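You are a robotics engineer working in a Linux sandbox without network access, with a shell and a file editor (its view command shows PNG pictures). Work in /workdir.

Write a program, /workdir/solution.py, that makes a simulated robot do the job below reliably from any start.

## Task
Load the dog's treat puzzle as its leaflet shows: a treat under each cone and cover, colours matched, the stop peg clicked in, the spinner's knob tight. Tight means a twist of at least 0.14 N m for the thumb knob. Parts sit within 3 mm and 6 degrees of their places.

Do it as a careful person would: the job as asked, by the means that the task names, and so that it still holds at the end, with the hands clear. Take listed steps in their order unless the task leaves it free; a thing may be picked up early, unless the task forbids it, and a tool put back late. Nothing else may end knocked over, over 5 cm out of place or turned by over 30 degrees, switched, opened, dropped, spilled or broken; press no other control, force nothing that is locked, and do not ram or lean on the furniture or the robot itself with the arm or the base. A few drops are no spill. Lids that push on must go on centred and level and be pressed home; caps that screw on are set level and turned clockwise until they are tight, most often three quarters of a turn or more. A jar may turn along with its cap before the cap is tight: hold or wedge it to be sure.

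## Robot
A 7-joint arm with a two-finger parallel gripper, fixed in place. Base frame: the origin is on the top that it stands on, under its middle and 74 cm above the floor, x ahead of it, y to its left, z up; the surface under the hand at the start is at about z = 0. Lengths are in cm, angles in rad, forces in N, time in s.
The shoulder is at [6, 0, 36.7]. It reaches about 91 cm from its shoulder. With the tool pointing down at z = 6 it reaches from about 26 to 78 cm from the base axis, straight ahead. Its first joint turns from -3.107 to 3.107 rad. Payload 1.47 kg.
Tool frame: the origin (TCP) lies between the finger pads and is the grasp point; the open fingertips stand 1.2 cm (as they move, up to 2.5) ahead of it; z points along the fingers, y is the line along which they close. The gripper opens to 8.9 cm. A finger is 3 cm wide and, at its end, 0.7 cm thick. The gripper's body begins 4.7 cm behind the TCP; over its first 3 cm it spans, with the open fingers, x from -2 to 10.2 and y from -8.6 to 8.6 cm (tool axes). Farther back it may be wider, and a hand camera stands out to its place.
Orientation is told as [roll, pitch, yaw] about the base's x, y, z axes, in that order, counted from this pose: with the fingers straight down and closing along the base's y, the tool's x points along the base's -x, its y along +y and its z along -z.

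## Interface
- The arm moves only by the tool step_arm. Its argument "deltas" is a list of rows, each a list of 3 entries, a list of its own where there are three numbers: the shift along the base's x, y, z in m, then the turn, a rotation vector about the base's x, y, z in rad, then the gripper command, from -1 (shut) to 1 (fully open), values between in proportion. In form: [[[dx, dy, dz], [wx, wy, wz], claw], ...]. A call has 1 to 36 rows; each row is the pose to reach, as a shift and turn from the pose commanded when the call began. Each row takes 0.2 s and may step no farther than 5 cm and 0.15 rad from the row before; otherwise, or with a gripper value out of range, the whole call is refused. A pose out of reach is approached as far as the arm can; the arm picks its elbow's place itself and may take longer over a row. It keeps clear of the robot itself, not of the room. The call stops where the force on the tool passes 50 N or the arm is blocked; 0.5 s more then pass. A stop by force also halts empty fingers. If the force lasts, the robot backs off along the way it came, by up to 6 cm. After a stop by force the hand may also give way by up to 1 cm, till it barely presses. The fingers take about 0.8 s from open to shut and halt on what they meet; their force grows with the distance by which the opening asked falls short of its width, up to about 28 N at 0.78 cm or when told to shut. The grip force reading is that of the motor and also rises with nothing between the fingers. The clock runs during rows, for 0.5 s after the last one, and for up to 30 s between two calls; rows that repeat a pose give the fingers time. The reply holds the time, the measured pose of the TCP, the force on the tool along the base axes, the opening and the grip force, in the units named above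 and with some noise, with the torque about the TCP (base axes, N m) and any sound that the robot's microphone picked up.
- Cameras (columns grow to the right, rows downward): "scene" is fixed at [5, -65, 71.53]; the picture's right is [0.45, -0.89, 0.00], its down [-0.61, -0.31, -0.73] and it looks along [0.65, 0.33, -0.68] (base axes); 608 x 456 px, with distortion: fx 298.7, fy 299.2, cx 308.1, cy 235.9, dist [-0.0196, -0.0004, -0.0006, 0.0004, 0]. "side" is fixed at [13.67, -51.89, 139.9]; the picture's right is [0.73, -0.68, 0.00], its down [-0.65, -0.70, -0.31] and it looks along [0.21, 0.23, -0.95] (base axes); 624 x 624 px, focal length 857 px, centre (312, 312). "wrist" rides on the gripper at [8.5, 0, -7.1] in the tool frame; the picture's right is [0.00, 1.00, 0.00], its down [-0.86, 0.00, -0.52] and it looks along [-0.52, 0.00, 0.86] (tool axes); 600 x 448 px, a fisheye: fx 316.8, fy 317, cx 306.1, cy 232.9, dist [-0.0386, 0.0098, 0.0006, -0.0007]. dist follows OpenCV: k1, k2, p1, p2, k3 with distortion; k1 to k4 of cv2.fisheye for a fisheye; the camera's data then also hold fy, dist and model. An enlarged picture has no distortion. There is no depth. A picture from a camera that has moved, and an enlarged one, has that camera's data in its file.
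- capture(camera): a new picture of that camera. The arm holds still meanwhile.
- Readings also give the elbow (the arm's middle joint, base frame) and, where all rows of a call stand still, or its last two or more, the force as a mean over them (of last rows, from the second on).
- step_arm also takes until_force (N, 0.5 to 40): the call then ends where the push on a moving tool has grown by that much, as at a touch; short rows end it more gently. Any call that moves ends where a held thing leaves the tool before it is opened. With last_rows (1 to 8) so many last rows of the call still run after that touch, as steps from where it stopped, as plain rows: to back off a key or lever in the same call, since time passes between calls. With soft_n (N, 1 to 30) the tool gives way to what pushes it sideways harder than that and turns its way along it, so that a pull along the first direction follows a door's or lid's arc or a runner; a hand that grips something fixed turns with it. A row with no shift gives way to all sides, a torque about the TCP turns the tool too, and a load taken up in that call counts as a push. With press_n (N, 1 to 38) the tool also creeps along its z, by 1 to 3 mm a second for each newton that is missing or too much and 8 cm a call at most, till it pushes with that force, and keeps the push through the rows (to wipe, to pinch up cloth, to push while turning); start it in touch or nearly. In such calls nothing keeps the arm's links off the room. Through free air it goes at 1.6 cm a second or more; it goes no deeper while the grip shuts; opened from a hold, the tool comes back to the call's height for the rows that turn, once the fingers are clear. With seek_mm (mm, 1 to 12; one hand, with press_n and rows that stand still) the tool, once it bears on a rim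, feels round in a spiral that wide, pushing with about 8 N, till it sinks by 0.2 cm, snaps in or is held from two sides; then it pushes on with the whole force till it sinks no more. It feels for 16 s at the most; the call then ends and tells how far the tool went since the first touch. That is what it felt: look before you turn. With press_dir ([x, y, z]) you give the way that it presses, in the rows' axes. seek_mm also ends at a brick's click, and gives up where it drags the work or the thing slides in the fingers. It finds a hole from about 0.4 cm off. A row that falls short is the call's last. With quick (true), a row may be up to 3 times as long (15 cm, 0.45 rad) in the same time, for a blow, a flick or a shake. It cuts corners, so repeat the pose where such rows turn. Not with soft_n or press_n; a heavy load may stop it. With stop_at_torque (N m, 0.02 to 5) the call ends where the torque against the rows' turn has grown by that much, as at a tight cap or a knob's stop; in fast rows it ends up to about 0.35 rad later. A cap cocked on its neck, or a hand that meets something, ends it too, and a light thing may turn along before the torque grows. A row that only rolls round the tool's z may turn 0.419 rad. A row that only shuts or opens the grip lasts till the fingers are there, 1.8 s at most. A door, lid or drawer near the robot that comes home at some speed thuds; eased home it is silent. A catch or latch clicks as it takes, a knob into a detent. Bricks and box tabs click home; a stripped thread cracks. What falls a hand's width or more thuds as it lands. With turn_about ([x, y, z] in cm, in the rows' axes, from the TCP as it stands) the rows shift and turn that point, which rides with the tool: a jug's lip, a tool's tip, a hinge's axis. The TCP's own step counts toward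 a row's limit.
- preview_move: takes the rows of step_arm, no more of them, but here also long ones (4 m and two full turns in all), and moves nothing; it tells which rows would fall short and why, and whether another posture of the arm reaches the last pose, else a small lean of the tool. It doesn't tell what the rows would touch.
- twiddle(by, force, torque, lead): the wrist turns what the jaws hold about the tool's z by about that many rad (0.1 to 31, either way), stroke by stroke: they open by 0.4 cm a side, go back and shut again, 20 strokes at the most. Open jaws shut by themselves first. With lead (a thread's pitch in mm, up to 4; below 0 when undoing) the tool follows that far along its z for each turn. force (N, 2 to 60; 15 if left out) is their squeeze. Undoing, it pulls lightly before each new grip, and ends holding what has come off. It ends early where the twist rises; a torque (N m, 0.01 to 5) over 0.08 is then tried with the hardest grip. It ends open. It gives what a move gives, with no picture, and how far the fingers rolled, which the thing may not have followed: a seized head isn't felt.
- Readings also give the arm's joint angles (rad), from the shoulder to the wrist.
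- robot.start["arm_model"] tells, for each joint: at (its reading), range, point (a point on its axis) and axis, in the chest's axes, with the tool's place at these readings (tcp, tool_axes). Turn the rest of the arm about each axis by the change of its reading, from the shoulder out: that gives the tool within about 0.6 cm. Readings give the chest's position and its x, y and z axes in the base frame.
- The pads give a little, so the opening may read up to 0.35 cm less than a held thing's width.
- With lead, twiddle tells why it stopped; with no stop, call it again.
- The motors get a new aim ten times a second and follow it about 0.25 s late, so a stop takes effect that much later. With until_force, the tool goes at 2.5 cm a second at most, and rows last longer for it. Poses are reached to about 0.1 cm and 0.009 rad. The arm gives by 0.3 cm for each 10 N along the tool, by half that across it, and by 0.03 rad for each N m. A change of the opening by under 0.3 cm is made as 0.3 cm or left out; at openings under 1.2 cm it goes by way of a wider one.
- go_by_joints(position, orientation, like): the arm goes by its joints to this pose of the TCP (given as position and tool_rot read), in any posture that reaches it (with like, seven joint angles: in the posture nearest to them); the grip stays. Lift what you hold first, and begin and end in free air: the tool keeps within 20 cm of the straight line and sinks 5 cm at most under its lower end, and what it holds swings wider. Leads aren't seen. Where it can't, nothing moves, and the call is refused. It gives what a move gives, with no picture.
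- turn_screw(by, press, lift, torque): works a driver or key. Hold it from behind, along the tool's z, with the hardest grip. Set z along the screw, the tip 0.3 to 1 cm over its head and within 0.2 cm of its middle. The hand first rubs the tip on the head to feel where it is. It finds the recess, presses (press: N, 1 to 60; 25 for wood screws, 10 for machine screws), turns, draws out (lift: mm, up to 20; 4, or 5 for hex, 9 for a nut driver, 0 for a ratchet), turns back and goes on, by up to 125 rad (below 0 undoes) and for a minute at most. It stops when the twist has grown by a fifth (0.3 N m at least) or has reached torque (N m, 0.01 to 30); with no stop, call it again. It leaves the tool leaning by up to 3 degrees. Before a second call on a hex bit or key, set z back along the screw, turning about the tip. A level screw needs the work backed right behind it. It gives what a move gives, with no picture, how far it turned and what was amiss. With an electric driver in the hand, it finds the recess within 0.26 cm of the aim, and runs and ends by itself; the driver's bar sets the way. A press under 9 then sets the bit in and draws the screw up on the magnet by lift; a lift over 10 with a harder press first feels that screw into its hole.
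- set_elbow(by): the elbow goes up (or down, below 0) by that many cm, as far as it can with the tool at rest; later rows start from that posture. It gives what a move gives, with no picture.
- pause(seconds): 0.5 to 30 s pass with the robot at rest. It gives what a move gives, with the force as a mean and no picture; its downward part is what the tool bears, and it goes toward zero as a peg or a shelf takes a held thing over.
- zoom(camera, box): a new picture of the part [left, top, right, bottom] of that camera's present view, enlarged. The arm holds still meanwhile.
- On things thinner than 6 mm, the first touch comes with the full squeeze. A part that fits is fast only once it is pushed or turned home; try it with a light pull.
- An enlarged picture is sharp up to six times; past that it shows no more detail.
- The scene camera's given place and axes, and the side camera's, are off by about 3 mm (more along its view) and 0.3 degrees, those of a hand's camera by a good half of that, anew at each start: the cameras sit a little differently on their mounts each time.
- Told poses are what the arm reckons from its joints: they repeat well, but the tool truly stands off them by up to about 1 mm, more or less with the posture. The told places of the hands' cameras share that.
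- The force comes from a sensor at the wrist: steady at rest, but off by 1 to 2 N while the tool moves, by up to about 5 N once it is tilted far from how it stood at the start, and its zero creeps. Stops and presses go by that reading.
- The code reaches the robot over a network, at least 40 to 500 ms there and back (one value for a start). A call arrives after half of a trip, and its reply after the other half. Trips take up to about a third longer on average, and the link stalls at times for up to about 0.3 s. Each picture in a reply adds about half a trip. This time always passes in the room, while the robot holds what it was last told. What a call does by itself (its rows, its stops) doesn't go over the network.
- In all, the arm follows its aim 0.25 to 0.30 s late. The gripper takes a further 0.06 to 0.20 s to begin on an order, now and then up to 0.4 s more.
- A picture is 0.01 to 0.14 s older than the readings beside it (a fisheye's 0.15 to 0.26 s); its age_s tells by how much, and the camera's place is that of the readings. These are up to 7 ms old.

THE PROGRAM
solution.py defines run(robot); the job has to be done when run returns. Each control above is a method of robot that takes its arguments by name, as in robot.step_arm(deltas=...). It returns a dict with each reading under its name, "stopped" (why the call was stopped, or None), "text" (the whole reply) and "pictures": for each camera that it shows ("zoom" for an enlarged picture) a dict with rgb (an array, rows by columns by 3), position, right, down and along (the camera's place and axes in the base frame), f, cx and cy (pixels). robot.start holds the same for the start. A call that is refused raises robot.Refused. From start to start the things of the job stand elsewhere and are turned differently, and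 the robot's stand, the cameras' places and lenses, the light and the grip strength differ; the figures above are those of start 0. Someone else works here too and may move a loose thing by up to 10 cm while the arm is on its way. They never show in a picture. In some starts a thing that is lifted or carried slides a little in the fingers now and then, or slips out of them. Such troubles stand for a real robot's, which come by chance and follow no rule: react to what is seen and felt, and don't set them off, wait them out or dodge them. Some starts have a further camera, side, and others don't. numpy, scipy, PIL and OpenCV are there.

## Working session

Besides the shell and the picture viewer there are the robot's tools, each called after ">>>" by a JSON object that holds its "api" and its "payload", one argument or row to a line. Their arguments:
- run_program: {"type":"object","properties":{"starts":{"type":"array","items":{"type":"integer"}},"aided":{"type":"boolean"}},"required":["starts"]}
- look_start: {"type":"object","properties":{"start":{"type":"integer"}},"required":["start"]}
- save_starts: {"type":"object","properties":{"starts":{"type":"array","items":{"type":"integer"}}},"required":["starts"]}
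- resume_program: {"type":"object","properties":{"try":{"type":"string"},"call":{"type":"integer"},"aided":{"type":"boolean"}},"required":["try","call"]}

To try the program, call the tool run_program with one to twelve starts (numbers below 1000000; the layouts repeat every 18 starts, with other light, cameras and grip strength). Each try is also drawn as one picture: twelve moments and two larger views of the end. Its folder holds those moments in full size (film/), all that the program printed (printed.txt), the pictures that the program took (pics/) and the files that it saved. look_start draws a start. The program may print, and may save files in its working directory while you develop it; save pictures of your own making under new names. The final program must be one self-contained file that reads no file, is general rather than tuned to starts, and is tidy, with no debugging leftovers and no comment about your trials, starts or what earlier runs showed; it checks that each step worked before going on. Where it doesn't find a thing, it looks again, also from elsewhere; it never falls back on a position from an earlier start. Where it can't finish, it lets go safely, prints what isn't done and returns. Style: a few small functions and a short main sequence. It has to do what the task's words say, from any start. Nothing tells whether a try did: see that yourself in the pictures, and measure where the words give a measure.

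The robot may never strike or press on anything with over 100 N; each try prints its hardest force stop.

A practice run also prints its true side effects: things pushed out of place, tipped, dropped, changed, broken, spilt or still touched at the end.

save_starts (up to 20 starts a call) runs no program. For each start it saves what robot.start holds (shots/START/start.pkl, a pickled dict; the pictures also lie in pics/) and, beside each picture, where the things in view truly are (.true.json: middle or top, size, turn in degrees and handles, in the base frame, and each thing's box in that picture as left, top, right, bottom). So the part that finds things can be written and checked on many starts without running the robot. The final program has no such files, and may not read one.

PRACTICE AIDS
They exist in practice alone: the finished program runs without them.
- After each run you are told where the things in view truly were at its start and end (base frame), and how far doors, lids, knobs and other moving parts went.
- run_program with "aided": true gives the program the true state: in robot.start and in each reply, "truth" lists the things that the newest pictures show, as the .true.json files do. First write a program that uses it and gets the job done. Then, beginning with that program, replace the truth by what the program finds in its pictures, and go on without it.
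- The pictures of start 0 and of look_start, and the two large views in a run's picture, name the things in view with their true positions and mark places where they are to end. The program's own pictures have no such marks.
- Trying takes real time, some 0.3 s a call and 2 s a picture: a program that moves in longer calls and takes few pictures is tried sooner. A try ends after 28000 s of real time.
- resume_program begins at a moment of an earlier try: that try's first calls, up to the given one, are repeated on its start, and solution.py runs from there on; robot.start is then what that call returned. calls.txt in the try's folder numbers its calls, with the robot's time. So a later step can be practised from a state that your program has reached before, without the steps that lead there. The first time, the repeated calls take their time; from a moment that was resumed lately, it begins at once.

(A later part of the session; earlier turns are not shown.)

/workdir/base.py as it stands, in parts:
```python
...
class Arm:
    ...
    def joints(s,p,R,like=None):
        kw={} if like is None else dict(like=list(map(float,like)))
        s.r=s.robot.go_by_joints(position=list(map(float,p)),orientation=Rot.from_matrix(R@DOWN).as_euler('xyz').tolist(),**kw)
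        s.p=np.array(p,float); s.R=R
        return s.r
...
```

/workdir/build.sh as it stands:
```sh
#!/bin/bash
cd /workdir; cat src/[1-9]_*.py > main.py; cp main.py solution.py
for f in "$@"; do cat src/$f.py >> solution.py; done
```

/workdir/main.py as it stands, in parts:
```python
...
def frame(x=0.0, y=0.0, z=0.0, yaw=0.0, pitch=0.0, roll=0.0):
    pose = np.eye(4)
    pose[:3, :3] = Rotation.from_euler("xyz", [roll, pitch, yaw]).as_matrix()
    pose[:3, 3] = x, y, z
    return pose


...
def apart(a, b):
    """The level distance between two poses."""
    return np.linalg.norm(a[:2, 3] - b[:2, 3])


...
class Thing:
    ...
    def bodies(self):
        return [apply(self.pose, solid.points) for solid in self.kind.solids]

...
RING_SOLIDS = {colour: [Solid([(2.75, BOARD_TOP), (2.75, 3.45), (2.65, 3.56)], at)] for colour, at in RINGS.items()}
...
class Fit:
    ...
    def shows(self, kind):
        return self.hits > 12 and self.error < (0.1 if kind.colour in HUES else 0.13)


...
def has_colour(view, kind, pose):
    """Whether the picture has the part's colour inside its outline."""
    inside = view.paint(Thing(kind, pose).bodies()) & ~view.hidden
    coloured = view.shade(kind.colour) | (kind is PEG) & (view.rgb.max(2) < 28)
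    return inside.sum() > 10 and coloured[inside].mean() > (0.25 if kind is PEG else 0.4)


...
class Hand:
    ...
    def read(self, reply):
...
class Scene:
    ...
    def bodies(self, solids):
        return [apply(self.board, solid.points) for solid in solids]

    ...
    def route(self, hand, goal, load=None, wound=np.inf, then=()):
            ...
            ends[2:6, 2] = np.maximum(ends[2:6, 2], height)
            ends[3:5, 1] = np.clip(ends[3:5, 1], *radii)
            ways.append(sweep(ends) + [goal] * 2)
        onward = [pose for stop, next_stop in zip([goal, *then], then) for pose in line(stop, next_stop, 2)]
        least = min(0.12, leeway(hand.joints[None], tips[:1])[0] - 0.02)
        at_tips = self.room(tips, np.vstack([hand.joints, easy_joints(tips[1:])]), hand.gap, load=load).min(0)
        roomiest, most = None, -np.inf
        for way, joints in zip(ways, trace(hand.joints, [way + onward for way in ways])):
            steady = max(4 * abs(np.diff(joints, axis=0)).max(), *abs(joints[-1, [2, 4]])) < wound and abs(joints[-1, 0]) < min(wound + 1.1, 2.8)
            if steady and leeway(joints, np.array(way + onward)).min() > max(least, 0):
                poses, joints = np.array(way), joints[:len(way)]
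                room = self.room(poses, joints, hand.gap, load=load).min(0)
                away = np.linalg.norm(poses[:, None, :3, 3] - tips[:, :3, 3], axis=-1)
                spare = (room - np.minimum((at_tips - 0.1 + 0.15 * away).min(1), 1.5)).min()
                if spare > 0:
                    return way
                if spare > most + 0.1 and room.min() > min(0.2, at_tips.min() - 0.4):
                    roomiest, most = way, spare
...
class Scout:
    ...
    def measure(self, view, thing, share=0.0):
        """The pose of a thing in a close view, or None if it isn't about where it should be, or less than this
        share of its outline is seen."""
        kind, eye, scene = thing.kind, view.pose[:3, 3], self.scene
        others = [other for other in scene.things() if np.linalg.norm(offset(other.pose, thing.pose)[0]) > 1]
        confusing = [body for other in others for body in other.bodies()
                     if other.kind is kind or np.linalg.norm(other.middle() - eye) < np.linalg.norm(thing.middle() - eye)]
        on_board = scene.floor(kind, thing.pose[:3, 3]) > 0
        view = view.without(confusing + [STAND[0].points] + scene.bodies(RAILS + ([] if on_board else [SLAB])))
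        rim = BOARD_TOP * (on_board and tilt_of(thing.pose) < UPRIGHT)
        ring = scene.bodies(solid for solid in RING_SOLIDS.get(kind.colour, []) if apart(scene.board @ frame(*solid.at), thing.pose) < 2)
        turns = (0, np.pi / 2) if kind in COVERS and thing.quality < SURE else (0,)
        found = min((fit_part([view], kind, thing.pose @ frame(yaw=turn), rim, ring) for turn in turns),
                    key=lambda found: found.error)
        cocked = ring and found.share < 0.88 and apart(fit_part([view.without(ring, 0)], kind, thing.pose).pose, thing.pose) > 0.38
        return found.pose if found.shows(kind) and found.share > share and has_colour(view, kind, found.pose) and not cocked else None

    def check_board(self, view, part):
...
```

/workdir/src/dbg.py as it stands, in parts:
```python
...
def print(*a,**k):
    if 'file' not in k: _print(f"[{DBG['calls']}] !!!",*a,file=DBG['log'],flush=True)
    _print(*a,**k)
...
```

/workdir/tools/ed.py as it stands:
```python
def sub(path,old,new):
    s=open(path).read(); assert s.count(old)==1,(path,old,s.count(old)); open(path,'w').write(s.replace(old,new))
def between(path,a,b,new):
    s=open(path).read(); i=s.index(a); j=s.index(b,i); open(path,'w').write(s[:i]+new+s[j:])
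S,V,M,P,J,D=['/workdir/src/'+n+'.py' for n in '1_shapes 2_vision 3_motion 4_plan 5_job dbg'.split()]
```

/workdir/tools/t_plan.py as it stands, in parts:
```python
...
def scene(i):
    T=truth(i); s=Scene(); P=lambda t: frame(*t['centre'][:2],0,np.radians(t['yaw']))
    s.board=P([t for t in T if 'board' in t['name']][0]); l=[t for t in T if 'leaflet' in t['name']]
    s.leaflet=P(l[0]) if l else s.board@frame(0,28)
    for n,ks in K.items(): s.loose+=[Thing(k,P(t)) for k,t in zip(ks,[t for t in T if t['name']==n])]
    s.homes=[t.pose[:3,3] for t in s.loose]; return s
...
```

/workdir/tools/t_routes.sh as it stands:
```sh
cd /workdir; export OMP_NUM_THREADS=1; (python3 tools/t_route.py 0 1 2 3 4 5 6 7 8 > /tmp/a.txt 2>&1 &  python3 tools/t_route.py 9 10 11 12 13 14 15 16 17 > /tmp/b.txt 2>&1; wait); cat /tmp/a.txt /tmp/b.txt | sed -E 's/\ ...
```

```bash
cd /workdir; export PYTHONPATH=tools:$PYTHONPATH; awk 'length>132 {print FILENAME":"FNR": "length}' src/[1-9]_*.py; python - <<'E'
from ed import *
sub(P,'''            steady = max(4 * abs(np.diff(joints, axis=0)).max(), *abs(joints[-1, [2, 4]])) < wound and abs(joints[-1, 0]) < min(wound + 1.1, 2.8)
''','''            winding = max(4 * abs(np.diff(joints, axis=0)).max(), *abs(joints[-1, [2, 4]]))
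            steady = winding < wound and abs(joints[-1, 0]) < min(wound + 1.1, 2.8)
''')
sub(J,'''        ring = scene.bodies(solid for solid in RING_SOLIDS.get(kind.colour, []) if apart(scene.board @ frame(*solid.at), thing.pose) < 2)
''','''        ring = scene.bodies(solid for solid in RING_SOLIDS.get(kind.colour, [])
                            if apart(scene.board @ frame(*solid.at), thing.pose) < 2)
''')
sub(J,'''        return found.pose if found.shows(kind) and found.share > share and has_colour(view, kind, found.pose) and not cocked else None
''','''        plain = found.shows(kind) and found.share > share and has_colour(view, kind, found.pose)
        return found.pose if plain and not cocked else None
''')
E
./build.sh; rm -rf bak/src_058; cp -r src bak/src_058; awk 'length>132 {print FILENAME":"FNR": "length}' src/[1-9]_*.py; python - <<'E'
import ast,re
s=open('/workdir/solution.py').read(); t=ast.parse(s)
names=[n.name for n in ast.walk(t) if isinstance(n,(ast.FunctionDef,ast.ClassDef))]+[x.id for n in t.body if isinstance(n,ast.Assign) for tg in n.targets for x in ast.walk(tg) if isinstance(x,ast.Name)]
print('unused:',[n for n in names if len(re.findall(r'\b'+n+r'\b',s))<2])
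E
grep -n "#" solution.py | grep -i -E "start|trial|tried|run |earlier|debug|test" | cut -c1-160; bash tools/t_routes.sh 2>&1 | grep -v "HITS \[\] FAILS \[\]" | cut -c1-200; ./build.sh; cmp main.py solution.py
```

```text
src/2_vision.py:249: 135
src/4_plan.py:240: 145
src/5_job.py:154: 137
src/5_job.py:159: 134
src/5_job.py:331: 135
src/2_vision.py:249: 135
src/5_job.py:333: 135
unused: ['run', '__post_init__']
1093:        outs = (0, 4) if min(start[1], end[1]) < 28 else (0,)  # a step away from the stand before rising
```

>>> {"api": "run_program", "payload": {
  "starts": [112,113,114,115,116,117]
}}

```text
start 112: the program ran to its end; ended at 878 s after 365 calls; force stops 0; side effects: none; picture: runs/058_start112/film.png
truly, at the start (base frame, cm): puzzle board middle [56.2, -12.6, 2.8], turned -53.0 degrees; liver treat middle [29.5, -13.3, 0.8], turned -58.0 degrees; liver treat middle [25.4, -6.2, 0.8], turned -9.0 degrees; liver treat middle [28.9, 12.0, 0.8], turned 15.0 degrees; liver treat middle [32.0, -6.0, 0.8], turned 58.0 degrees; liver treat middle [34.4, 1.0, 0.8], turned 103.0 degrees; wooden cone middle [37.3, 10.5, 2.6], turned -34.0 degrees; wooden cone middle [32.1, 19.3, 2.6], turned -41.0 degrees; wooden cone middle [43.2, 5.3, 2.6], turned -54.0 degrees; sliding cover middle [69.6, -44.1, 1.7], turned -9.0 degrees; sliding cover middle [58.7, -42.0, 1.7], turned -56.0 degrees; bone spinner middle [80.4, -29.5, 0.8], turned -50.0 degrees; stop peg middle [69.9, -30.3, 1.6], turned -32.0 degrees; thumb knob middle [64.5, -37.1, 1.4], turned -40.0 degrees; puzzle leaflet middle [76.8, 4.0, 13.3], turned -50.0 degrees
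truly, at the end (base frame, cm): puzzle board middle [56.2, -12.6, 2.8], turned -53.0 degrees; liver treat middle [49.1, -13.6, 1.7], turned 9.0 degrees; liver treat middle [44.3, -7.2, 1.7], turned 43.0 degrees; liver treat middle [54.7, 0.6, 1.7], turned -4.0 degrees; liver treat middle [60.0, -6.6, 1.7], turned 76.0 degrees; liver treat middle [52.9, -6.3, 1.7], turned 92.0 degrees; wooden cone middle [54.7, 0.6, 5.3], turned -61.0 degrees; wooden cone middle [60.1, -6.6, 5.3], turned -83.0 degrees; wooden cone middle [52.9, -6.4, 5.3], turned -64.0 degrees; sliding cover middle [44.3, -7.2, 4.4], turned -53.0 degrees; sliding cover middle [49.1, -13.6, 4.4], turned -53.0 degrees; bone spinner middle [64.9, -16.8, 3.5], turned -54.0 degrees; stop peg middle [54.3, -20.5, 3.1], turned -64.0 degrees; thumb knob middle [64.9, -16.7, 5.8], turned -23.0 degrees; puzzle leaflet middle [76.8, 4.0, 13.3], turned -50.0 degrees

start 113: the program ran to its end; ended at 820 s after 362 calls; force stops 0; side effects: none; picture: runs/058_start113/film.png
truly, at the start (base frame, cm): puzzle board middle [44.3, 14.8, 2.8], turned -144.0 degrees; liver treat middle [54.7, 35.7, 0.8], turned -149.0 degrees; liver treat middle [49.4, 41.8, 0.8], turned -110.0 degrees; liver treat middle [59.5, 46.0, 0.8], turned -51.0 degrees; liver treat middle [59.3, 32.1, 0.8], turned 7.0 degrees; liver treat middle [64.8, 34.4, 0.8], turned 7.0 degrees; wooden cone middle [76.9, 28.4, 2.6], turned -136.0 degrees; wooden cone middle [79.0, 36.7, 2.6], turned -165.0 degrees; wooden cone middle [68.9, 24.6, 2.6], turned -152.0 degrees; sliding cover middle [18.9, -10.2, 1.7], turned -145.0 degrees; sliding cover middle [19.8, 6.5, 1.7], turned -137.0 degrees; bone spinner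 middle [38.0, -20.2, 0.8], turned -103.0 degrees; stop peg middle [24.9, -0.1, 1.6], turned -110.0 degrees; thumb knob middle [34.6, -10.9, 1.4], turned -149.0 degrees
truly, at the end (base frame, cm): puzzle board middle [44.3, 14.8, 2.8], turned -144.0 degrees; liver treat middle [50.3, 10.8, 1.7], turned -172.0 degrees; liver treat middle [50.7, 17.9, 1.7], turned -135.0 degrees; liver treat middle [50.0, 26.6, 1.7], turned -140.0 degrees; liver treat middle [43.6, 21.8, 1.7], turned -78.0 degrees; liver treat middle [57.7, 15.9, 1.7], turned -86.0 degrees; wooden cone middle [57.5, 16.0, 5.3], turned -180.0 degrees; wooden cone middle [50.2, 10.8, 5.3], turned -100.0 degrees; wooden cone middle [50.6, 17.8, 5.3], turned -159.0 degrees; sliding cover middle [50.2, 26.6, 4.4], turned -145.0 degrees; sliding cover middle [43.4, 21.8, 4.4], turned -144.0 degrees; bone spinner middle [39.9, 6.2, 3.5], turned 36.0 degrees; stop peg middle [36.4, 16.8, 3.1], turned -71.0 degrees; thumb knob middle [40.0, 6.2, 5.8], turned -124.0 degrees; puzzle leaflet middle [72.7, -4.9, 13.3], turned -120.0 degrees

start 114: the program ran to its end; ended at 973 s after 418 calls; force stops 0; side effects: none; picture: runs/058_start114/film.png
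truly, at the start (base frame, cm): puzzle board middle [56.9, -13.2, 2.8], turned -41.0 degrees; liver treat middle [27.3, -14.3, 0.8], turned -11.0 degrees; liver treat middle [37.9, 6.2, 0.8], turned 15.0 degrees; liver treat middle [24.7, 1.4, 0.8], turned 64.0 degrees; liver treat middle [34.7, -16.8, 0.8], turned 82.0 degrees; liver treat middle [30.6, -7.9, 0.8], turned 147.0 degrees; wooden cone middle [43.2, 12.4, 2.6], turned -52.0 degrees; wooden cone middle [32.5, 14.8, 2.6], turned -84.0 degrees; wooden cone middle [44.7, 4.2, 2.6], turned -53.0 degrees; sliding cover middle [64.9, -47.3, 1.7], turned -41.0 degrees; sliding cover middle [64.8, -35.8, 1.7], turned -36.0 degrees; bone spinner middle [78.2, -28.4, 0.8], turned -46.0 degrees; stop peg middle [69.7, -32.2, 1.6], turned -44.0 degrees; thumb knob middle [72.4, -44.8, 1.4], turned -72.0 degrees
truly, at the end (base frame, cm): puzzle board middle [56.9, -13.2, 2.8], turned -41.0 degrees; liver treat middle [52.4, -7.8, 1.7], turned 19.0 degrees; liver treat middle [44.1, -10.2, 1.7], turned 52.0 degrees; liver treat middle [50.1, -15.6, 1.7], turned 113.0 degrees; liver treat middle [52.7, -0.5, 1.7], turned 105.0 degrees; liver treat middle [59.5, -6.4, 1.7], turned 149.0 degrees; wooden cone middle [52.6, -0.5, 5.3], turned -69.0 degrees; wooden cone middle [59.4, -6.4, 5.3], turned -123.0 degrees; wooden cone middle [52.4, -7.7, 5.3], turned -73.0 degrees; sliding cover middle [44.1, -10.4, 4.4], turned -40.0 degrees; sliding cover middle [50.2, -15.6, 4.4], turned -40.0 degrees; bone spinner middle [66.2, -15.4, 3.5], turned -41.0 degrees; stop peg middle [56.8, -21.3, 3.1], turned 30.0 degrees; thumb knob middle [66.3, -15.4, 5.8], turned -147.0 degrees; puzzle leaflet middle [73.5, 7.8, 13.3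], turned -44.0 degrees
Trouble: the stop peg has not clicked in.

start 115: the program ran to its end; ended at 870 s after 375 calls; force stops 0; side effects: none; picture: runs/058_start115/film.png
truly, at the start (base frame, cm): puzzle board middle [49.3, -19.5, 2.8], turned -53.0 degrees; liver treat middle [33.2, -6.5, 0.8], turned -56.0 degrees; liver treat middle [27.1, -11.4, 0.8], turned 9.0 degrees; liver treat middle [28.0, 11.4, 0.8], turned 30.0 degrees; liver treat middle [34.7, -0.6, 0.8], turned 88.0 degrees; liver treat middle [25.6, -1.3, 0.8], turned 142.0 degrees; wooden cone middle [39.4, 13.4, 2.6], turned -72.0 degrees; wooden cone middle [31.3, 18.6, 2.6], turned -27.0 degrees; wooden cone middle [41.1, 3.3, 2.6], turned -43.0 degrees; sliding cover middle [69.4, -44.3, 1.7], turned -51.0 degrees; sliding cover middle [59.4, -40.7, 1.7], turned -41.0 degrees; bone spinner middle [78.8, -29.1, 0.8], turned -20.0 degrees; stop peg middle [63.9, -34.5, 1.6], turned -37.0 degrees; thumb knob middle [74.3, -37.5, 1.4], turned -29.0 degrees
truly, at the end (base frame, cm): puzzle board middle [49.4, -19.5, 2.8], turned -53.0 degrees; liver treat middle [42.3, -20.5, 1.7], turned 18.0 degrees; liver treat middle [47.8, -6.3, 1.7], turned 34.0 degrees; liver treat middle [53.2, -13.4, 1.7], turned -25.0 degrees; liver treat middle [37.4, -14.0, 1.7], turned 116.0 degrees; liver treat middle [46.1, -13.2, 1.7], turned 124.0 degrees; wooden cone middle [47.9, -6.3, 5.3], turned -95.0 degrees; wooden cone middle [53.2, -13.3, 5.3], turned -83.0 degrees; wooden cone middle [46.0, -13.2, 5.3], turned -71.0 degrees; sliding cover middle [37.5, -14.1, 4.4], turned -53.0 degrees; sliding cover middle [42.3, -20.5, 4.4], turned -52.0 degrees; bone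 spinner middle [58.1, -23.6, 3.5], turned -53.0 degrees; stop peg middle [47.6, -27.4, 3.1], turned 27.0 degrees; thumb knob middle [58.1, -23.5, 5.8], turned -115.0 degrees; puzzle leaflet middle [74.1, 2.7, 13.3], turned -42.0 degrees

start 116: the program ran to its end; ended at 757 s after 320 calls; force stops 0; side effects: none; picture: runs/058_start116/film.png
truly, at the start (base frame, cm): puzzle board middle [50.2, -17.6, 2.8], turned -46.0 degrees; liver treat middle [31.6, -19.7, 0.8], turned -13.0 degrees; liver treat middle [19.5, -11.2, 0.8], turned 4.0 degrees; liver treat middle [25.3, 3.9, 0.8], turned 4.0 degrees; liver treat middle [43.6, 4.4, 0.8], turned 67.0 degrees; liver treat middle [29.1, -7.6, 0.8], turned 96.0 degrees; wooden cone middle [35.6, 13.2, 2.6], turned -33.0 degrees; wooden cone middle [24.2, 13.2, 2.6], turned -47.0 degrees; wooden cone middle [48.7, 9.5, 2.6], turned -69.0 degrees; sliding cover middle [66.5, -48.7, 1.7], turned -14.0 degrees; sliding cover middle [64.8, -36.2, 1.7], turned -43.0 degrees; bone spinner middle [81.8, -21.7, 0.8], turned -53.0 degrees; stop peg middle [67.7, -28.7, 1.6], turned -43.0 degrees; thumb knob middle [74.7, -24.1, 1.4], turned -53.0 degrees; puzzle leaflet middle [68.6, 14.3, 13.3], turned -37.0 degrees
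truly, at the end (base frame, cm): puzzle board middle [50.2, -17.6, 2.8], turned -46.0 degrees; liver treat middle [53.4, -11.1, 1.7], turned -50.0 degrees; liver treat middle [47.1, -4.6, 1.7], turned 33.0 degrees; liver treat middle [43.4, -19.3, 1.7], turned 55.0 degrees; liver treat middle [37.6, -13.6, 1.7], turned 94.0 degrees; liver treat middle [46.2, -11.7, 1.7], turned 91.0 degrees; wooden cone middle [47.0, -4.6, 5.3], turned -52.0 degrees; wooden cone middle [53.3, -11.0, 5.3], turned -98.0 degrees; wooden cone middle [46.1, -11.8, 5.3], turned -104.0 degrees; sliding cover middle [37.8, -13.7, 4.4], turned -45.0 degrees; sliding cover middle [43.3, -19.5, 4.4], turned -46.0 degrees; bone spinner middle [59.4, -20.5, 3.5], turned -45.0 degrees; stop peg middle [49.4, -25.6, 3.1], turned 32.0 degrees; thumb knob middle [59.4, -20.5, 5.8], turned 28.0 degrees; puzzle leaflet middle [68.6, 14.3, 13.3], turned -37.0 degrees

start 117: the program ran to its end; ended at 861 s after 347 calls; force stops 0; side effects: none; picture: runs/058_start117/film.png
truly, at the start (base frame, cm): puzzle board middle [45.1, -13.6, 2.8], turned 142.0 degrees; liver treat middle [65.8, -8.5, 0.8], turned 149.0 degrees; liver treat middle [76.7, -18.8, 0.8], turned -164.0 degrees; liver treat middle [77.1, -33.2, 0.8], turned -127.0 degrees; liver treat middle [62.6, -25.6, 0.8], turned -97.0 degrees; liver treat middle [71.5, -25.4, 0.8], turned -37.0 degrees; wooden cone middle [59.6, -45.9, 2.6], turned 156.0 degrees; wooden cone middle [72.6, -43.8, 2.6], turned 124.0 degrees; wooden cone middle [62.1, -35.2, 2.6], turned 153.0 degrees; sliding cover middle [27.4, 17.3, 1.7], turned 128.0 degrees; sliding cover middle [46.8, 14.2, 1.7], turned 97.0 degrees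; bone spinner middle [20.3, -0.1, 0.8], turned 150.0 degrees; stop peg middle [29.7, 7.7, 1.6], turned 155.0 degrees; thumb knob middle [34.8, 13.1, 1.4], turned 142.0 degrees; puzzle leaflet middle [30.1, -34.2, 13.3], turned 133.0 degrees
truly, at the end (base frame, cm): puzzle board middle [45.0, -13.6, 2.8], turned 142.0 degrees; liver treat middle [42.7, -20.4, 1.7], turned 124.0 degrees; liver treat middle [49.9, -25.9, 1.7], turned 174.0 degrees; liver treat middle [49.8, -18.8, 1.7], turned 160.0 degrees; liver treat middle [51.6, -10.8, 1.7], turned -5.0 degrees; liver treat middle [58.0, -15.8, 1.7], turned 40.0 degrees; wooden cone middle [49.9, -26.0, 5.3], turned 160.0 degrees; wooden cone middle [42.8, -20.4, 5.3], turned -142.0 degrees; wooden cone middle [49.8, -18.8, 5.3], turned 155.0 degrees; sliding cover middle [57.9, -15.7, 4.4], turned 142.0 degrees; sliding cover middle [51.6, -10.8, 4.4], turned 142.0 degrees; bone spinner middle [35.6, -11.8, 3.5], turned 142.0 degrees; stop peg middle [44.8, -5.5, 3.1], turned -176.0 degrees; thumb knob middle [35.6, -11.8, 5.8], turned 107.0 degrees; puzzle leaflet middle [30.1, -34.2, 13.3], turned 133.0 degrees
Trouble: the spinner is not in its place.
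```

```bash
cd /workdir; export PYTHONPATH=tools:$PYTHONPATH; cat tools/t_end.py; tail -1 tools/ends.txt; cat >> tools/ends.txt <<'E'
112 56.2 -12.6 -53 | 49.1 -13.6 44.3 -7.2 54.7 0.6 60.0 -6.6 52.9 -6.3 | 54.7 0.6 60.1 -6.6 52.9 -6.4 | 44.3 -7.2 49.1 -13.6 | 64.9 -16.8 54.3 -20.5 64.9 -16.7 | -53 -53 -54
113 44.3 14.8 -144 | 50.3 10.8 50.7 17.9 50.0 26.6 43.6 21.8 57.7 15.9 | 57.5 16.0 50.2 10.8 50.6 17.8 | 50.2 26.6 43.4 21.8 | 39.9 6.2 36.4 16.8 40.0 6.2 | -145 -144 36
114 56.9 -13.2 -41 | 52.4 -7.8 44.1 -10.2 50.1 -15.6 52.7 -0.5 59.5 -6.4 | 52.6 -0.5 59.4 -6.4 52.4 -7.7 | 44.1 -10.4 50.2 -15.6 | 66.2 -15.4 56.8 -21.3 66.3 -15.4 | -40 -40 -41
115 49.4 -19.5 -53 | 42.3 -20.5 47.8 -6.3 53.2 -13.4 37.4 -14.0 46.1 -13.2 | 47.9 -6.3 53.2 -13.3 46.0 -13.2 | 37.5 -14.1 42.3 -20.5 | 58.1 -23.6 47.6 -27.4 58.1 -23.5 | -53 -52 -53
116 50.2 -17.6 -46 | 53.4 -11.1 47.1 -4.6 43.4 -19.3 37.6 -13.6 46.2 -11.7 | 47.0 -4.6 53.3 -11.0 46.1 -11.8 | 37.8 -13.7 43.3 -19.5 | 59.4 -20.5 49.4 -25.6 59.4 -20.5 | -45 -46 -45
117 45.0 -13.6 142 | 42.7 -20.4 49.9 -25.9 49.8 -18.8 51.6 -10.8 58.0 -15.8 | 49.9 -26.0 42.8 -20.4 49.8 -18.8 | 57.9 -15.7 51.6 -10.8 | 35.6 -11.8 44.8 -5.5 35.6 -11.8 | 142 142 142
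E
python tools/t_end.py 112; ls runs/058_start114/film; tail -3 runs/058_start114/calls.txt
```

```text
"""True end positions (typed in from the replies) against the places on the board."""
import sys; sys.path[:0]=['/workdir']
from main import *
np.set_printoptions(precision=2,suppress=True,linewidth=170)
for l in open('/workdir/tools/ends.txt'):
    p=[np.array(x.split(),float) for x in l.split('|')]; n,x,y,yaw=p[0]
    if len(sys.argv)>1 and n<int(sys.argv[1]): continue
    P=[np.pad(q.reshape(-1,2),((0,0),(0,1))) for q in p[1:5]]
    def errs(B):
        L=[apply(inv(B),q)[:,:2] for q in P]
        t=np.linalg.norm(L[0][None]-np.array(WELLS)[:,None],axis=2).min(1)
        return t,np.linalg.norm(L[1]-[RINGS[c] for c in('red','blue','purple')],axis=1),np.linalg.norm(L[2]-[*SLOTS.values()],axis=1),np.linalg.norm(L[3]-[POST,PEG_HOLE,POST],axis=1)
    # the turn is told to a whole degree: take it, within half a degree, from the parts that have no play
    B=min((frame(x,y,0,np.radians(yaw+d)) for d in np.linspace(-.5,.5,11)),key=lambda B:(np.r_[errs(B)[1],errs(B)[3]]**2).sum())
    e=errs(B); print(int(n),'treats',e[0],'cones',e[1],'covers',e[2],'bone/peg/knob',e[3],'turns',wrap(p[5]-yaw,180),'max %.2f'%np.concatenate(e).max())
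111 52.8 -16.3 -42 | 40.1 -13.3 46.1 -18.6 55.6 -9.6 48.8 -3.7 48.4 -10.8 | 49.0 -3.6 55.6 -9.7 48.5 -10.8 | 40.2 -13.1 46.1 -18.5 | 62.2 -18.8 52.5 -24.4 62.2 -18.8 | -42 -42 -42
112 treats [0.08 0.09 0.06 0.16 0.09] cones [0.09 0.09 0.13] covers [0.08 0.09] bone/peg/knob [0.1  0.07 0.01] turns [ 0.  0. -1.] max 0.16
113 treats [0.1  0.09 0.01 0.09 0.1 ] cones [0.13 0.12 0.13] covers [0.16 0.17] bone/peg/knob [0.09 0.07 0.01] turns [-1.  0.  0.] max 0.17
114 treats [0.18 0.1  0.08 0.05 0.07] cones [0.05 0.05 0.02] covers [0.05 0.01] bone/peg/knob [0.09 0.02 0.06] turns [1. 1. 0.] max 0.18
115 treats [0.15 0.05 0.01 0.09 0.08] cones [0.09 0.13 0.11] covers [0.01 0.05] bone/peg/knob [0.07 0.02 0.05] turns [0. 1. 0.] max 0.15
116 treats [0.19 0.17 0.08 0.11 0.11] cones [0.03 0.05 0.06] covers [0.09 0.06] bone/peg/knob [0.03 0.06 0.03] turns [1. 0. 1.] max 0.19
117 treats [0.13 0.09 0.08 0.11 0.17] cones [0.09 0.1  0.08] covers [0.14 0.09] bone/peg/knob [0.1  0.05 0.1 ] turns [0. 0. 0.] max 0.17
00_0s.png
01_39s.png
02_63s.png
03_107s.png
04_152s.png
05_220s.png
06_279s.png
07_394s.png
08_545s.png
09_710s.png
10_843s.png
11_973s.png
416 970.6 s step_arm
417 970.8 s capture
418 973.1 s step_arm
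```

>>> {"api": "run_program", "payload": {
  "starts": [118,119,120,121,122,124]
}}

```text
start 118: the program ran to its end; ended at 917 s after 366 calls; force stops 0; side effects: none; picture: runs/059_start118/film.png
truly, at the start (base frame, cm): puzzle board middle [47.8, 6.2, 2.8], turned 177.0 degrees; liver treat middle [55.2, 26.7, 0.8], turned -166.0 degrees; liver treat middle [73.4, 15.6, 0.8], turned -123.0 degrees; liver treat middle [84.4, 18.7, 0.8], turned -117.0 degrees; liver treat middle [68.3, 20.1, 0.8], turned -83.0 degrees; liver treat middle [78.3, 5.7, 0.8], turned 6.0 degrees; wooden cone middle [75.1, -5.7, 2.6], turned 149.0 degrees; wooden cone middle [84.6, 7.3, 2.6], turned -159.0 degrees; wooden cone middle [69.9, 2.7, 2.6], turned 161.0 degrees; sliding cover middle [16.8, 23.8, 1.7], turned 142.0 degrees; sliding cover middle [32.6, 24.2, 1.7], turned 154.0 degrees; bone spinner middle [20.2, -2.8, 0.8], turned -160.0 degrees; stop peg middle [21.8, 10.8, 1.6], turned 173.0 degrees; thumb knob middle [27.0, 14.9, 1.4], turned 158.0 degrees; puzzle leaflet middle [33.5, -24.0, 13.3], turned 175.0 degrees
truly, at the end (base frame, cm): puzzle board middle [47.8, 6.2, 2.8], turned 177.0 degrees; liver treat middle [54.7, 4.6, 1.7], turned 174.0 degrees; liver treat middle [51.5, 12.2, 1.7], turned -59.0 degrees; liver treat middle [58.9, -1.1, 1.7], turned 173.0 degrees; liver treat middle [49.8, -0.8, 1.7], turned -104.0 degrees; liver treat middle [59.6, 11.9, 1.7], turned 97.0 degrees; wooden cone middle [58.9, -1.1, 5.3], turned 155.0 degrees; wooden cone middle [49.9, -0.7, 5.3], turned -91.0 degrees; wooden cone middle [54.7, 4.6, 5.3], turned 168.0 degrees; sliding cover middle [59.4, 11.8, 4.4], turned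 178.0 degrees; sliding cover middle [51.5, 12.2, 4.4], turned 178.0 degrees; bone spinner middle [39.0, 2.1, 3.5], turned -4.0 degrees; stop peg middle [42.9, 12.7, 3.1], turned 140.0 degrees; thumb knob middle [39.0, 2.1, 5.8], turned 125.0 degrees; puzzle leaflet middle [33.5, -24.0, 13.3], turned 175.0 degrees
Trouble: the spinner is not in its place.

start 119: the program ran to its end; ended at 982 s after 398 calls; force stops 0; side effects: none; picture: runs/059_start119/film.png
truly, at the start (base frame, cm): puzzle board middle [46.4, -12.2, 2.8], turned 119.0 degrees; liver treat middle [69.1, -20.7, 0.8], turned 112.0 degrees; liver treat middle [73.2, -16.0, 0.8], turned 146.0 degrees; liver treat middle [79.8, -18.7, 0.8], turned -176.0 degrees; liver treat middle [62.4, -28.4, 0.8], turned -77.0 degrees; liver treat middle [74.3, -28.6, 0.8], turned -39.0 degrees; wooden cone middle [63.1, -42.1, 2.6], turned 120.0 degrees; wooden cone middle [70.3, -38.2, 2.6], turned 164.0 degrees; wooden cone middle [57.8, -36.6, 2.6], turned 167.0 degrees; sliding cover middle [38.9, 22.1, 1.7], turned 143.0 degrees; sliding cover middle [31.7, 10.6, 1.7], turned 113.0 degrees; bone spinner middle [19.9, -1.3, 0.8], turned 121.0 degrees; stop peg middle [29.8, 3.4, 1.6], turned 148.0 degrees; thumb knob middle [23.2, 12.9, 1.4], turned 151.0 degrees
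truly, at the end (base frame, cm): puzzle board middle [45.9, -12.2, 2.8], turned 120.0 degrees; liver treat middle [57.1, -19.1, 1.7], turned 161.0 degrees; liver treat middle [45.8, -25.7, 1.7], turned 137.0 degrees; liver treat middle [41.3, -17.8, 1.7], turned 95.0 degrees; liver treat middle [53.0, -12.2, 1.7], turned 19.0 degrees; liver treat middle [48.3, -18.8, 1.7], turned -103.0 degrees; wooden cone middle [45.7, -25.6, 5.3], turned 125.0 degrees; wooden cone middle [41.2, -17.8, 5.3], turned 168.0 degrees; wooden cone middle [48.4, -18.9, 5.3], turned 166.0 degrees; sliding cover middle [57.1, -19.0, 4.4], turned 120.0 degrees; sliding cover middle [53.0, -12.1, 4.4], turned 120.0 degrees; bone spinner middle [37.7, -7.1, 3.5], turned -59.0 degrees; stop peg middle [48.7, -4.6, 3.1], turned 170.0 degrees; thumb knob middle [37.8, -7.1, 5.8], turned 98.0 degrees; puzzle leaflet middle [29.0, -33.2, 13.3], turned 138.0 degrees

start 120: the program ran to its end; ended at 895 s after 357 calls; force stops 0; side effects: none; picture: runs/059_start120/film.png
truly, at the start (base frame, cm): puzzle board middle [50.5, -18.8, 2.8], turned -48.0 degrees; liver treat middle [39.2, 4.9, 0.8], turned -11.0 degrees; liver treat middle [22.2, -9.5, 0.8], turned -1.0 degrees; liver treat middle [28.1, -2.7, 0.8], turned 19.0 degrees; liver treat middle [34.2, -6.6, 0.8], turned 62.0 degrees; liver treat middle [36.4, 9.3, 0.8], turned 134.0 degrees; wooden cone middle [40.6, 13.6, 2.6], turned -15.0 degrees; wooden cone middle [22.3, 13.0, 2.6], turned -77.0 degrees; wooden cone middle [49.7, 5.8, 2.6], turned -25.0 degrees; sliding cover middle [61.3, -49.8, 1.7], turned -54.0 degrees; sliding cover middle [64.0, -40.9, 1.7], turned -48.0 degrees; bone spinner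 middle [79.1, -28.0, 0.8], turned -35.0 degrees; stop peg middle [72.0, -18.7, 1.6], turned -48.0 degrees; thumb knob middle [77.4, -38.3, 1.4], turned -8.0 degrees; puzzle leaflet middle [78.5, 1.7, 13.3], turned -51.0 degrees
truly, at the end (base frame, cm): puzzle board middle [50.5, -18.7, 2.8], turned -48.0 degrees; liver treat middle [38.1, -14.5, 1.7], turned 1.0 degrees; liver treat middle [47.9, -5.8, 1.7], turned 29.0 degrees; liver treat middle [53.8, -12.4, 1.7], turned 16.0 degrees; liver treat middle [46.6, -12.9, 1.7], turned 72.0 degrees; liver treat middle [43.7, -20.4, 1.7], turned 143.0 degrees; wooden cone middle [47.8, -5.7, 5.3], turned -42.0 degrees; wooden cone middle [53.9, -12.4, 5.3], turned -130.0 degrees; wooden cone middle [46.6, -12.7, 5.3], turned -43.0 degrees; sliding cover middle [38.3, -14.5, 4.4], turned -48.0 degrees; sliding cover middle [43.6, -20.4, 4.4], turned -48.0 degrees; bone spinner middle [59.5, -22.0, 3.5], turned -49.0 degrees; stop peg middle [49.4, -26.8, 3.1], turned 12.0 degrees; thumb knob middle [59.5, -22.0, 5.8], turned -92.0 degrees; puzzle leaflet middle [78.5, 1.7, 13.3], turned -51.0 degrees

start 121: the program ran to its end; ended at 919 s after 388 calls; force stops 0; side effects: none; picture: runs/059_start121/film.png
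truly, at the start (base frame, cm): puzzle board middle [24.2, -38.9, 2.8], turned -95.0 degrees; liver treat middle [10.4, -15.9, 0.8], turned -86.0 degrees; liver treat middle [17.8, -17.1, 0.8], turned -48.0 degrees; liver treat middle [23.5, -4.5, 0.8], turned -5.0 degrees; liver treat middle [31.3, -15.4, 0.8], turned 51.0 degrees; liver treat middle [23.2, -16.7, 0.8], turned 75.0 degrees; wooden cone middle [35.0, -9.7, 2.6], turned -90.0 degrees; wooden cone middle [22.6, 2.7, 2.6], turned -80.0 degrees; wooden cone middle [38.1, -17.7, 2.6], turned -81.0 degrees; sliding cover middle [22.2, -75.9, 1.7], turned -106.0 degrees; sliding cover middle [5.9, -57.6, 1.7], turned -123.0 degrees; bone spinner middle [37.8, -63.3, 0.8], turned -74.0 degrees; stop peg middle [26.4, -62.7, 1.6], turned -126.0 degrees; thumb knob middle [17.7, -65.5, 1.4], turned -99.0 degrees
truly, at the end (base frame, cm): puzzle board middle [24.2, -38.8, 2.8], turned -94.0 degrees; liver treat middle [31.9, -27.8, 1.7], turned -42.0 degrees; liver treat middle [31.1, -36.9, 1.7], turned -39.0 degrees; liver treat middle [25.8, -31.8, 1.7], turned -26.0 degrees; liver treat middle [19.0, -26.8, 1.7], turned 30.0 degrees; liver treat middle [18.3, -34.8, 1.7], turned 133.0 degrees; wooden cone middle [31.9, -27.9, 5.3], turned -124.0 degrees; wooden cone middle [31.2, -36.8, 5.3], turned -142.0 degrees; wooden cone middle [26.0, -31.9, 5.3], turned -115.0 degrees; sliding cover middle [18.9, -26.9, 4.4], turned -94.0 degrees; sliding cover middle [18.3, -34.9, 4.4], turned -94.0 degrees; bone spinner middle [28.1, -47.6, 3.5], turned -95.0 degrees; stop peg middle [17.6, -43.5, 3.1], turned -57.0 degrees; thumb knob middle [28.1, -47.7, 5.8], turned -77.0 degrees; puzzle leaflet middle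 [54.7, -28.2, 13.3], turned -82.0 degrees

start 122: the program ran to its end; ended at 750 s after 312 calls; force stops 0; side effects: none; picture: runs/059_start122/film.png
truly, at the start (base frame, cm): puzzle board middle [28.5, 13.2, 2.8], turned -88.0 degrees; liver treat middle [11.9, 34.3, 0.8], turned -72.0 degrees; liver treat middle [19.2, 36.4, 0.8], turned -18.0 degrees; liver treat middle [20.0, 47.7, 0.8], turned -6.0 degrees; liver treat middle [25.4, 34.6, 0.8], turned 26.0 degrees; liver treat middle [13.2, 27.0, 0.8], turned 66.0 degrees; wooden cone middle [41.5, 37.7, 2.6], turned -112.0 degrees; wooden cone middle [32.9, 41.3, 2.6], turned -86.0 degrees; wooden cone middle [32.3, 34.3, 2.6], turned -82.0 degrees; sliding cover middle [14.9, -24.1, 1.7], turned -93.0 degrees; sliding cover middle [17.2, -11.6, 1.7], turned -122.0 degrees; bone spinner middle [41.1, -13.8, 0.8], turned -95.0 degrees; stop peg middle [27.4, -12.3, 1.6], turned -77.0 degrees; thumb knob middle [32.0, -19.4, 1.4], turned -114.0 degrees; puzzle leaflet middle [58.8, 5.2, 13.3], turned -96.0 degrees
truly, at the end (base frame, cm): puzzle board middle [28.2, 13.1, 2.8], turned -88.0 degrees; liver treat middle [34.9, 15.8, 1.7], turned -115.0 degrees; liver treat middle [21.9, 16.3, 1.7], turned 80.0 degrees; liver treat middle [29.2, 20.1, 1.7], turned -31.0 degrees; liver treat middle [21.8, 24.5, 1.7], turned -18.0 degrees; liver treat middle [34.7, 24.8, 1.7], turned 22.0 degrees; wooden cone middle [34.7, 24.8, 5.3], turned -106.0 degrees; wooden cone middle [35.0, 15.7, 5.3], turned -110.0 degrees; wooden cone middle [29.2, 20.0, 5.3], turned -89.0 degrees; sliding cover middle [21.7, 24.4, 4.4], turned -89.0 degrees; sliding cover middle [21.9,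 16.4, 4.4], turned -88.0 degrees; bone spinner middle [32.9, 4.7, 3.5], turned 92.0 degrees; stop peg middle [22.2, 7.7, 3.1], turned -59.0 degrees; thumb knob middle [33.0, 4.7, 5.8], turned 145.0 degrees; puzzle leaflet middle [58.8, 5.2, 13.3], turned -96.0 degrees

start 124: the program ran to its end; ended at 1133 s after 396 calls; force stops 0; side effects: none; picture: runs/059_start124/film.png
truly, at the start (base frame, cm): puzzle board middle [26.1, 21.1, 2.8], turned -78.0 degrees; liver treat middle [18.0, 43.6, 0.8], turned -51.0 degrees; liver treat middle [8.6, 48.1, 0.8], turned -86.0 degrees; liver treat middle [14.5, 58.3, 0.8], turned -21.0 degrees; liver treat middle [25.6, 43.4, 0.8], turned 21.0 degrees; liver treat middle [20.6, 51.2, 0.8], turned 43.0 degrees; wooden cone middle [42.1, 49.5, 2.6], turned -112.0 degrees; wooden cone middle [29.1, 60.5, 2.6], turned -114.0 degrees; wooden cone middle [32.4, 47.6, 2.6], turned -76.0 degrees; sliding cover middle [18.4, -12.4, 1.7], turned -105.0 degrees; sliding cover middle [21.2, -3.6, 1.7], turned -93.0 degrees; bone spinner middle [35.5, -9.5, 0.8], turned -89.0 degrees; stop peg middle [31.9, -0.3, 1.6], turned -81.0 degrees; thumb knob middle [29.3, -11.6, 1.4], turned -86.0 degrees; puzzle leaflet middle [53.8, 11.9, 13.3], turned -89.0 degrees
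truly, at the end (base frame, cm): puzzle board middle [26.1, 21.1, 2.8], turned -78.0 degrees; liver treat middle [19.4, 23.2, 1.7], turned -112.0 degrees; liver treat middle [30.3, 33.8, 1.7], turned -114.0 degrees; liver treat middle [32.1, 25.0, 1.7], turned -66.0 degrees; liver treat middle [25.7, 28.2, 1.7], turned 3.0 degrees; liver treat middle [17.6, 31.0, 1.7], turned -21.0 degrees; wooden cone middle [30.3, 33.8, 5.3], turned -106.0 degrees; wooden cone middle [32.2, 24.9, 5.3], turned -147.0 degrees; wooden cone middle [25.8, 28.1, 5.3], turned -86.0 degrees; sliding cover middle [17.6, 31.1, 4.4], turned -78.0 degrees; sliding cover middle [19.3, 23.2, 4.4], turned -78.0 degrees; bone spinner middle [32.3, 13.7, 3.5], turned 102.0 degrees; stop peg middle [21.2, 14.7, 3.1], turned -63.0 degrees; thumb knob middle [32.3, 13.8, 5.8], turned -23.0 degrees; puzzle leaflet middle [53.8, 11.9, 13.3], turned -89.0 degrees
Trouble: the yellow cover is not in its place.
```

```bash
cd /workdir; export PYTHONPATH=tools:$PYTHONPATH; cat >> tools/ends.txt <<'E'
118 47.8 6.2 177 | 54.7 4.6 51.5 12.2 58.9 -1.1 49.8 -0.8 59.6 11.9 | 58.9 -1.1 49.9 -0.7 54.7 4.6 | 59.4 11.8 51.5 12.2 | 39.0 2.1 42.9 12.7 39.0 2.1 | 178 178 -4
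119 45.9 -12.2 120 | 57.1 -19.1 45.8 -25.7 41.3 -17.8 53.0 -12.2 48.3 -18.8 | 45.7 -25.6 41.2 -17.8 48.4 -18.9 | 57.1 -19.0 53.0 -12.1 | 37.7 -7.1 48.7 -4.6 37.8 -7.1 | 120 120 -59
120 50.5 -18.7 -48 | 38.1 -14.5 47.9 -5.8 53.8 -12.4 46.6 -12.9 43.7 -20.4 | 47.8 -5.7 53.9 -12.4 46.6 -12.7 | 38.3 -14.5 43.6 -20.4 | 59.5 -22.0 49.4 -26.8 59.5 -22.0 | -48 -48 -49
121 24.2 -38.8 -94 | 31.9 -27.8 31.1 -36.9 25.8 -31.8 19.0 -26.8 18.3 -34.8 | 31.9 -27.9 31.2 -36.8 26.0 -31.9 | 18.9 -26.9 18.3 -34.9 | 28.1 -47.6 17.6 -43.5 28.1 -47.7 | -94 -94 -95
122 28.2 13.1 -88 | 34.9 15.8 21.9 16.3 29.2 20.1 21.8 24.5 34.7 24.8 | 34.7 24.8 35.0 15.7 29.2 20.0 | 21.7 24.4 21.9 16.4 | 32.9 4.7 22.2 7.7 33.0 4.7 | -89 -88 92
124 26.1 21.1 -78 | 19.4 23.2 30.3 33.8 32.1 25.0 25.7 28.2 17.6 31.0 | 30.3 33.8 32.2 24.9 25.8 28.1 | 17.6 31.1 19.3 23.2 | 32.3 13.7 21.2 14.7 32.3 13.8 | -78 -78 102
E
python tools/t_end.py 118; cmp solution.py runs/059_start124/solution.py && echo same; for d in runs/058_* runs/059_*; do echo "$(basename $d): twiddles $(grep -c twiddle $d/calls.txt) calls $(wc -l < $d/calls.txt) | $(tr '\n' ' ' < $d/printed.txt)"; done; ls runs/059_start124/pics | head -5; ls runs/059_start124/film; python - <<'E'
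from PIL import Image
import glob
ims=[]
for d in sorted(glob.glob('/workdir/runs/05[89]_*')):
    im=Image.open(d+'/film.png'); ims.append(im.crop((690,600,1230,1000)).resize((405,300)))
M=Image.new('RGB',(405*4,900))
for k,im in enumerate(ims): M.paste(im,(405*(k%4),300*(k//4)))
M.save('/tmp/ends.png')
E
```

```text
118 treats [0.09 0.11 0.06 0.17 0.08] cones [0.08 0.06 0.06] covers [0.2  0.11] bone/peg/knob [0.09 0.05 0.09] turns [ 1.  1. -1.] max 0.20
119 treats [0.1  0.06 0.08 0.06 0.15] cones [0.06 0.07 0.06] covers [0.12 0.05] bone/peg/knob [0.07 0.02 0.05] turns [0. 0. 1.] max 0.15
120 treats [0.18 0.19 0.21 0.13 0.21] cones [0.09 0.13 0.09] covers [0.19 0.14] bone/peg/knob [0.05 0.08 0.05] turns [ 0.  0. -1.] max 0.21
121 treats [0.12 0.04 0.17 0.1  0.07] cones [0.06 0.04 0.07] covers [0.04 0.07] bone/peg/knob [0.07 0.02 0.1 ] turns [ 0.  0. -1.] max 0.17
122 treats [0.12 0.14 0.03 0.04 0.03] cones [0.03 0.1  0.13] covers [0.03 0.04] bone/peg/knob [0.03 0.07 0.08] turns [-1.  0.  0.] max 0.14
124 treats [0.03 0.1  0.09 0.12 0.03] cones [0.03 0.08 0.1 ] covers [0.07 0.01] bone/peg/knob [0.04 0.06 0.06] turns [0. 0. 0.] max 0.12
same
058_start112: twiddles 3 calls 365 | 
058_start113: twiddles 3 calls 362 | 
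058_start114: twiddles 3 calls 418 | Trouble: the stop peg has not clicked in. 
058_start115: twiddles 3 calls 375 | 
058_start116: twiddles 3 calls 320 | 
058_start117: twiddles 3 calls 347 | Trouble: the spinner is not in its place. 
059_start118: twiddles 3 calls 366 | Trouble: the spinner is not in its place. 
059_start119: twiddles 3 calls 398 | 
059_start120: twiddles 3 calls 357 | 
059_start121: twiddles 3 calls 388 | 
059_start122: twiddles 3 calls 312 | 
059_start124: twiddles 3 calls 396 | Trouble: the yellow cover is not in its place. 
000_scene.json
000_scene.png
000_side.json
000_side.png
000_wrist.json
00_0s.png
01_41s.png
02_80s.png
03_121s.png
04_178s.png
05_260s.png
06_360s.png
07_498s.png
08_690s.png
09_810s.png
10_998s.png
11_1133s.png
```

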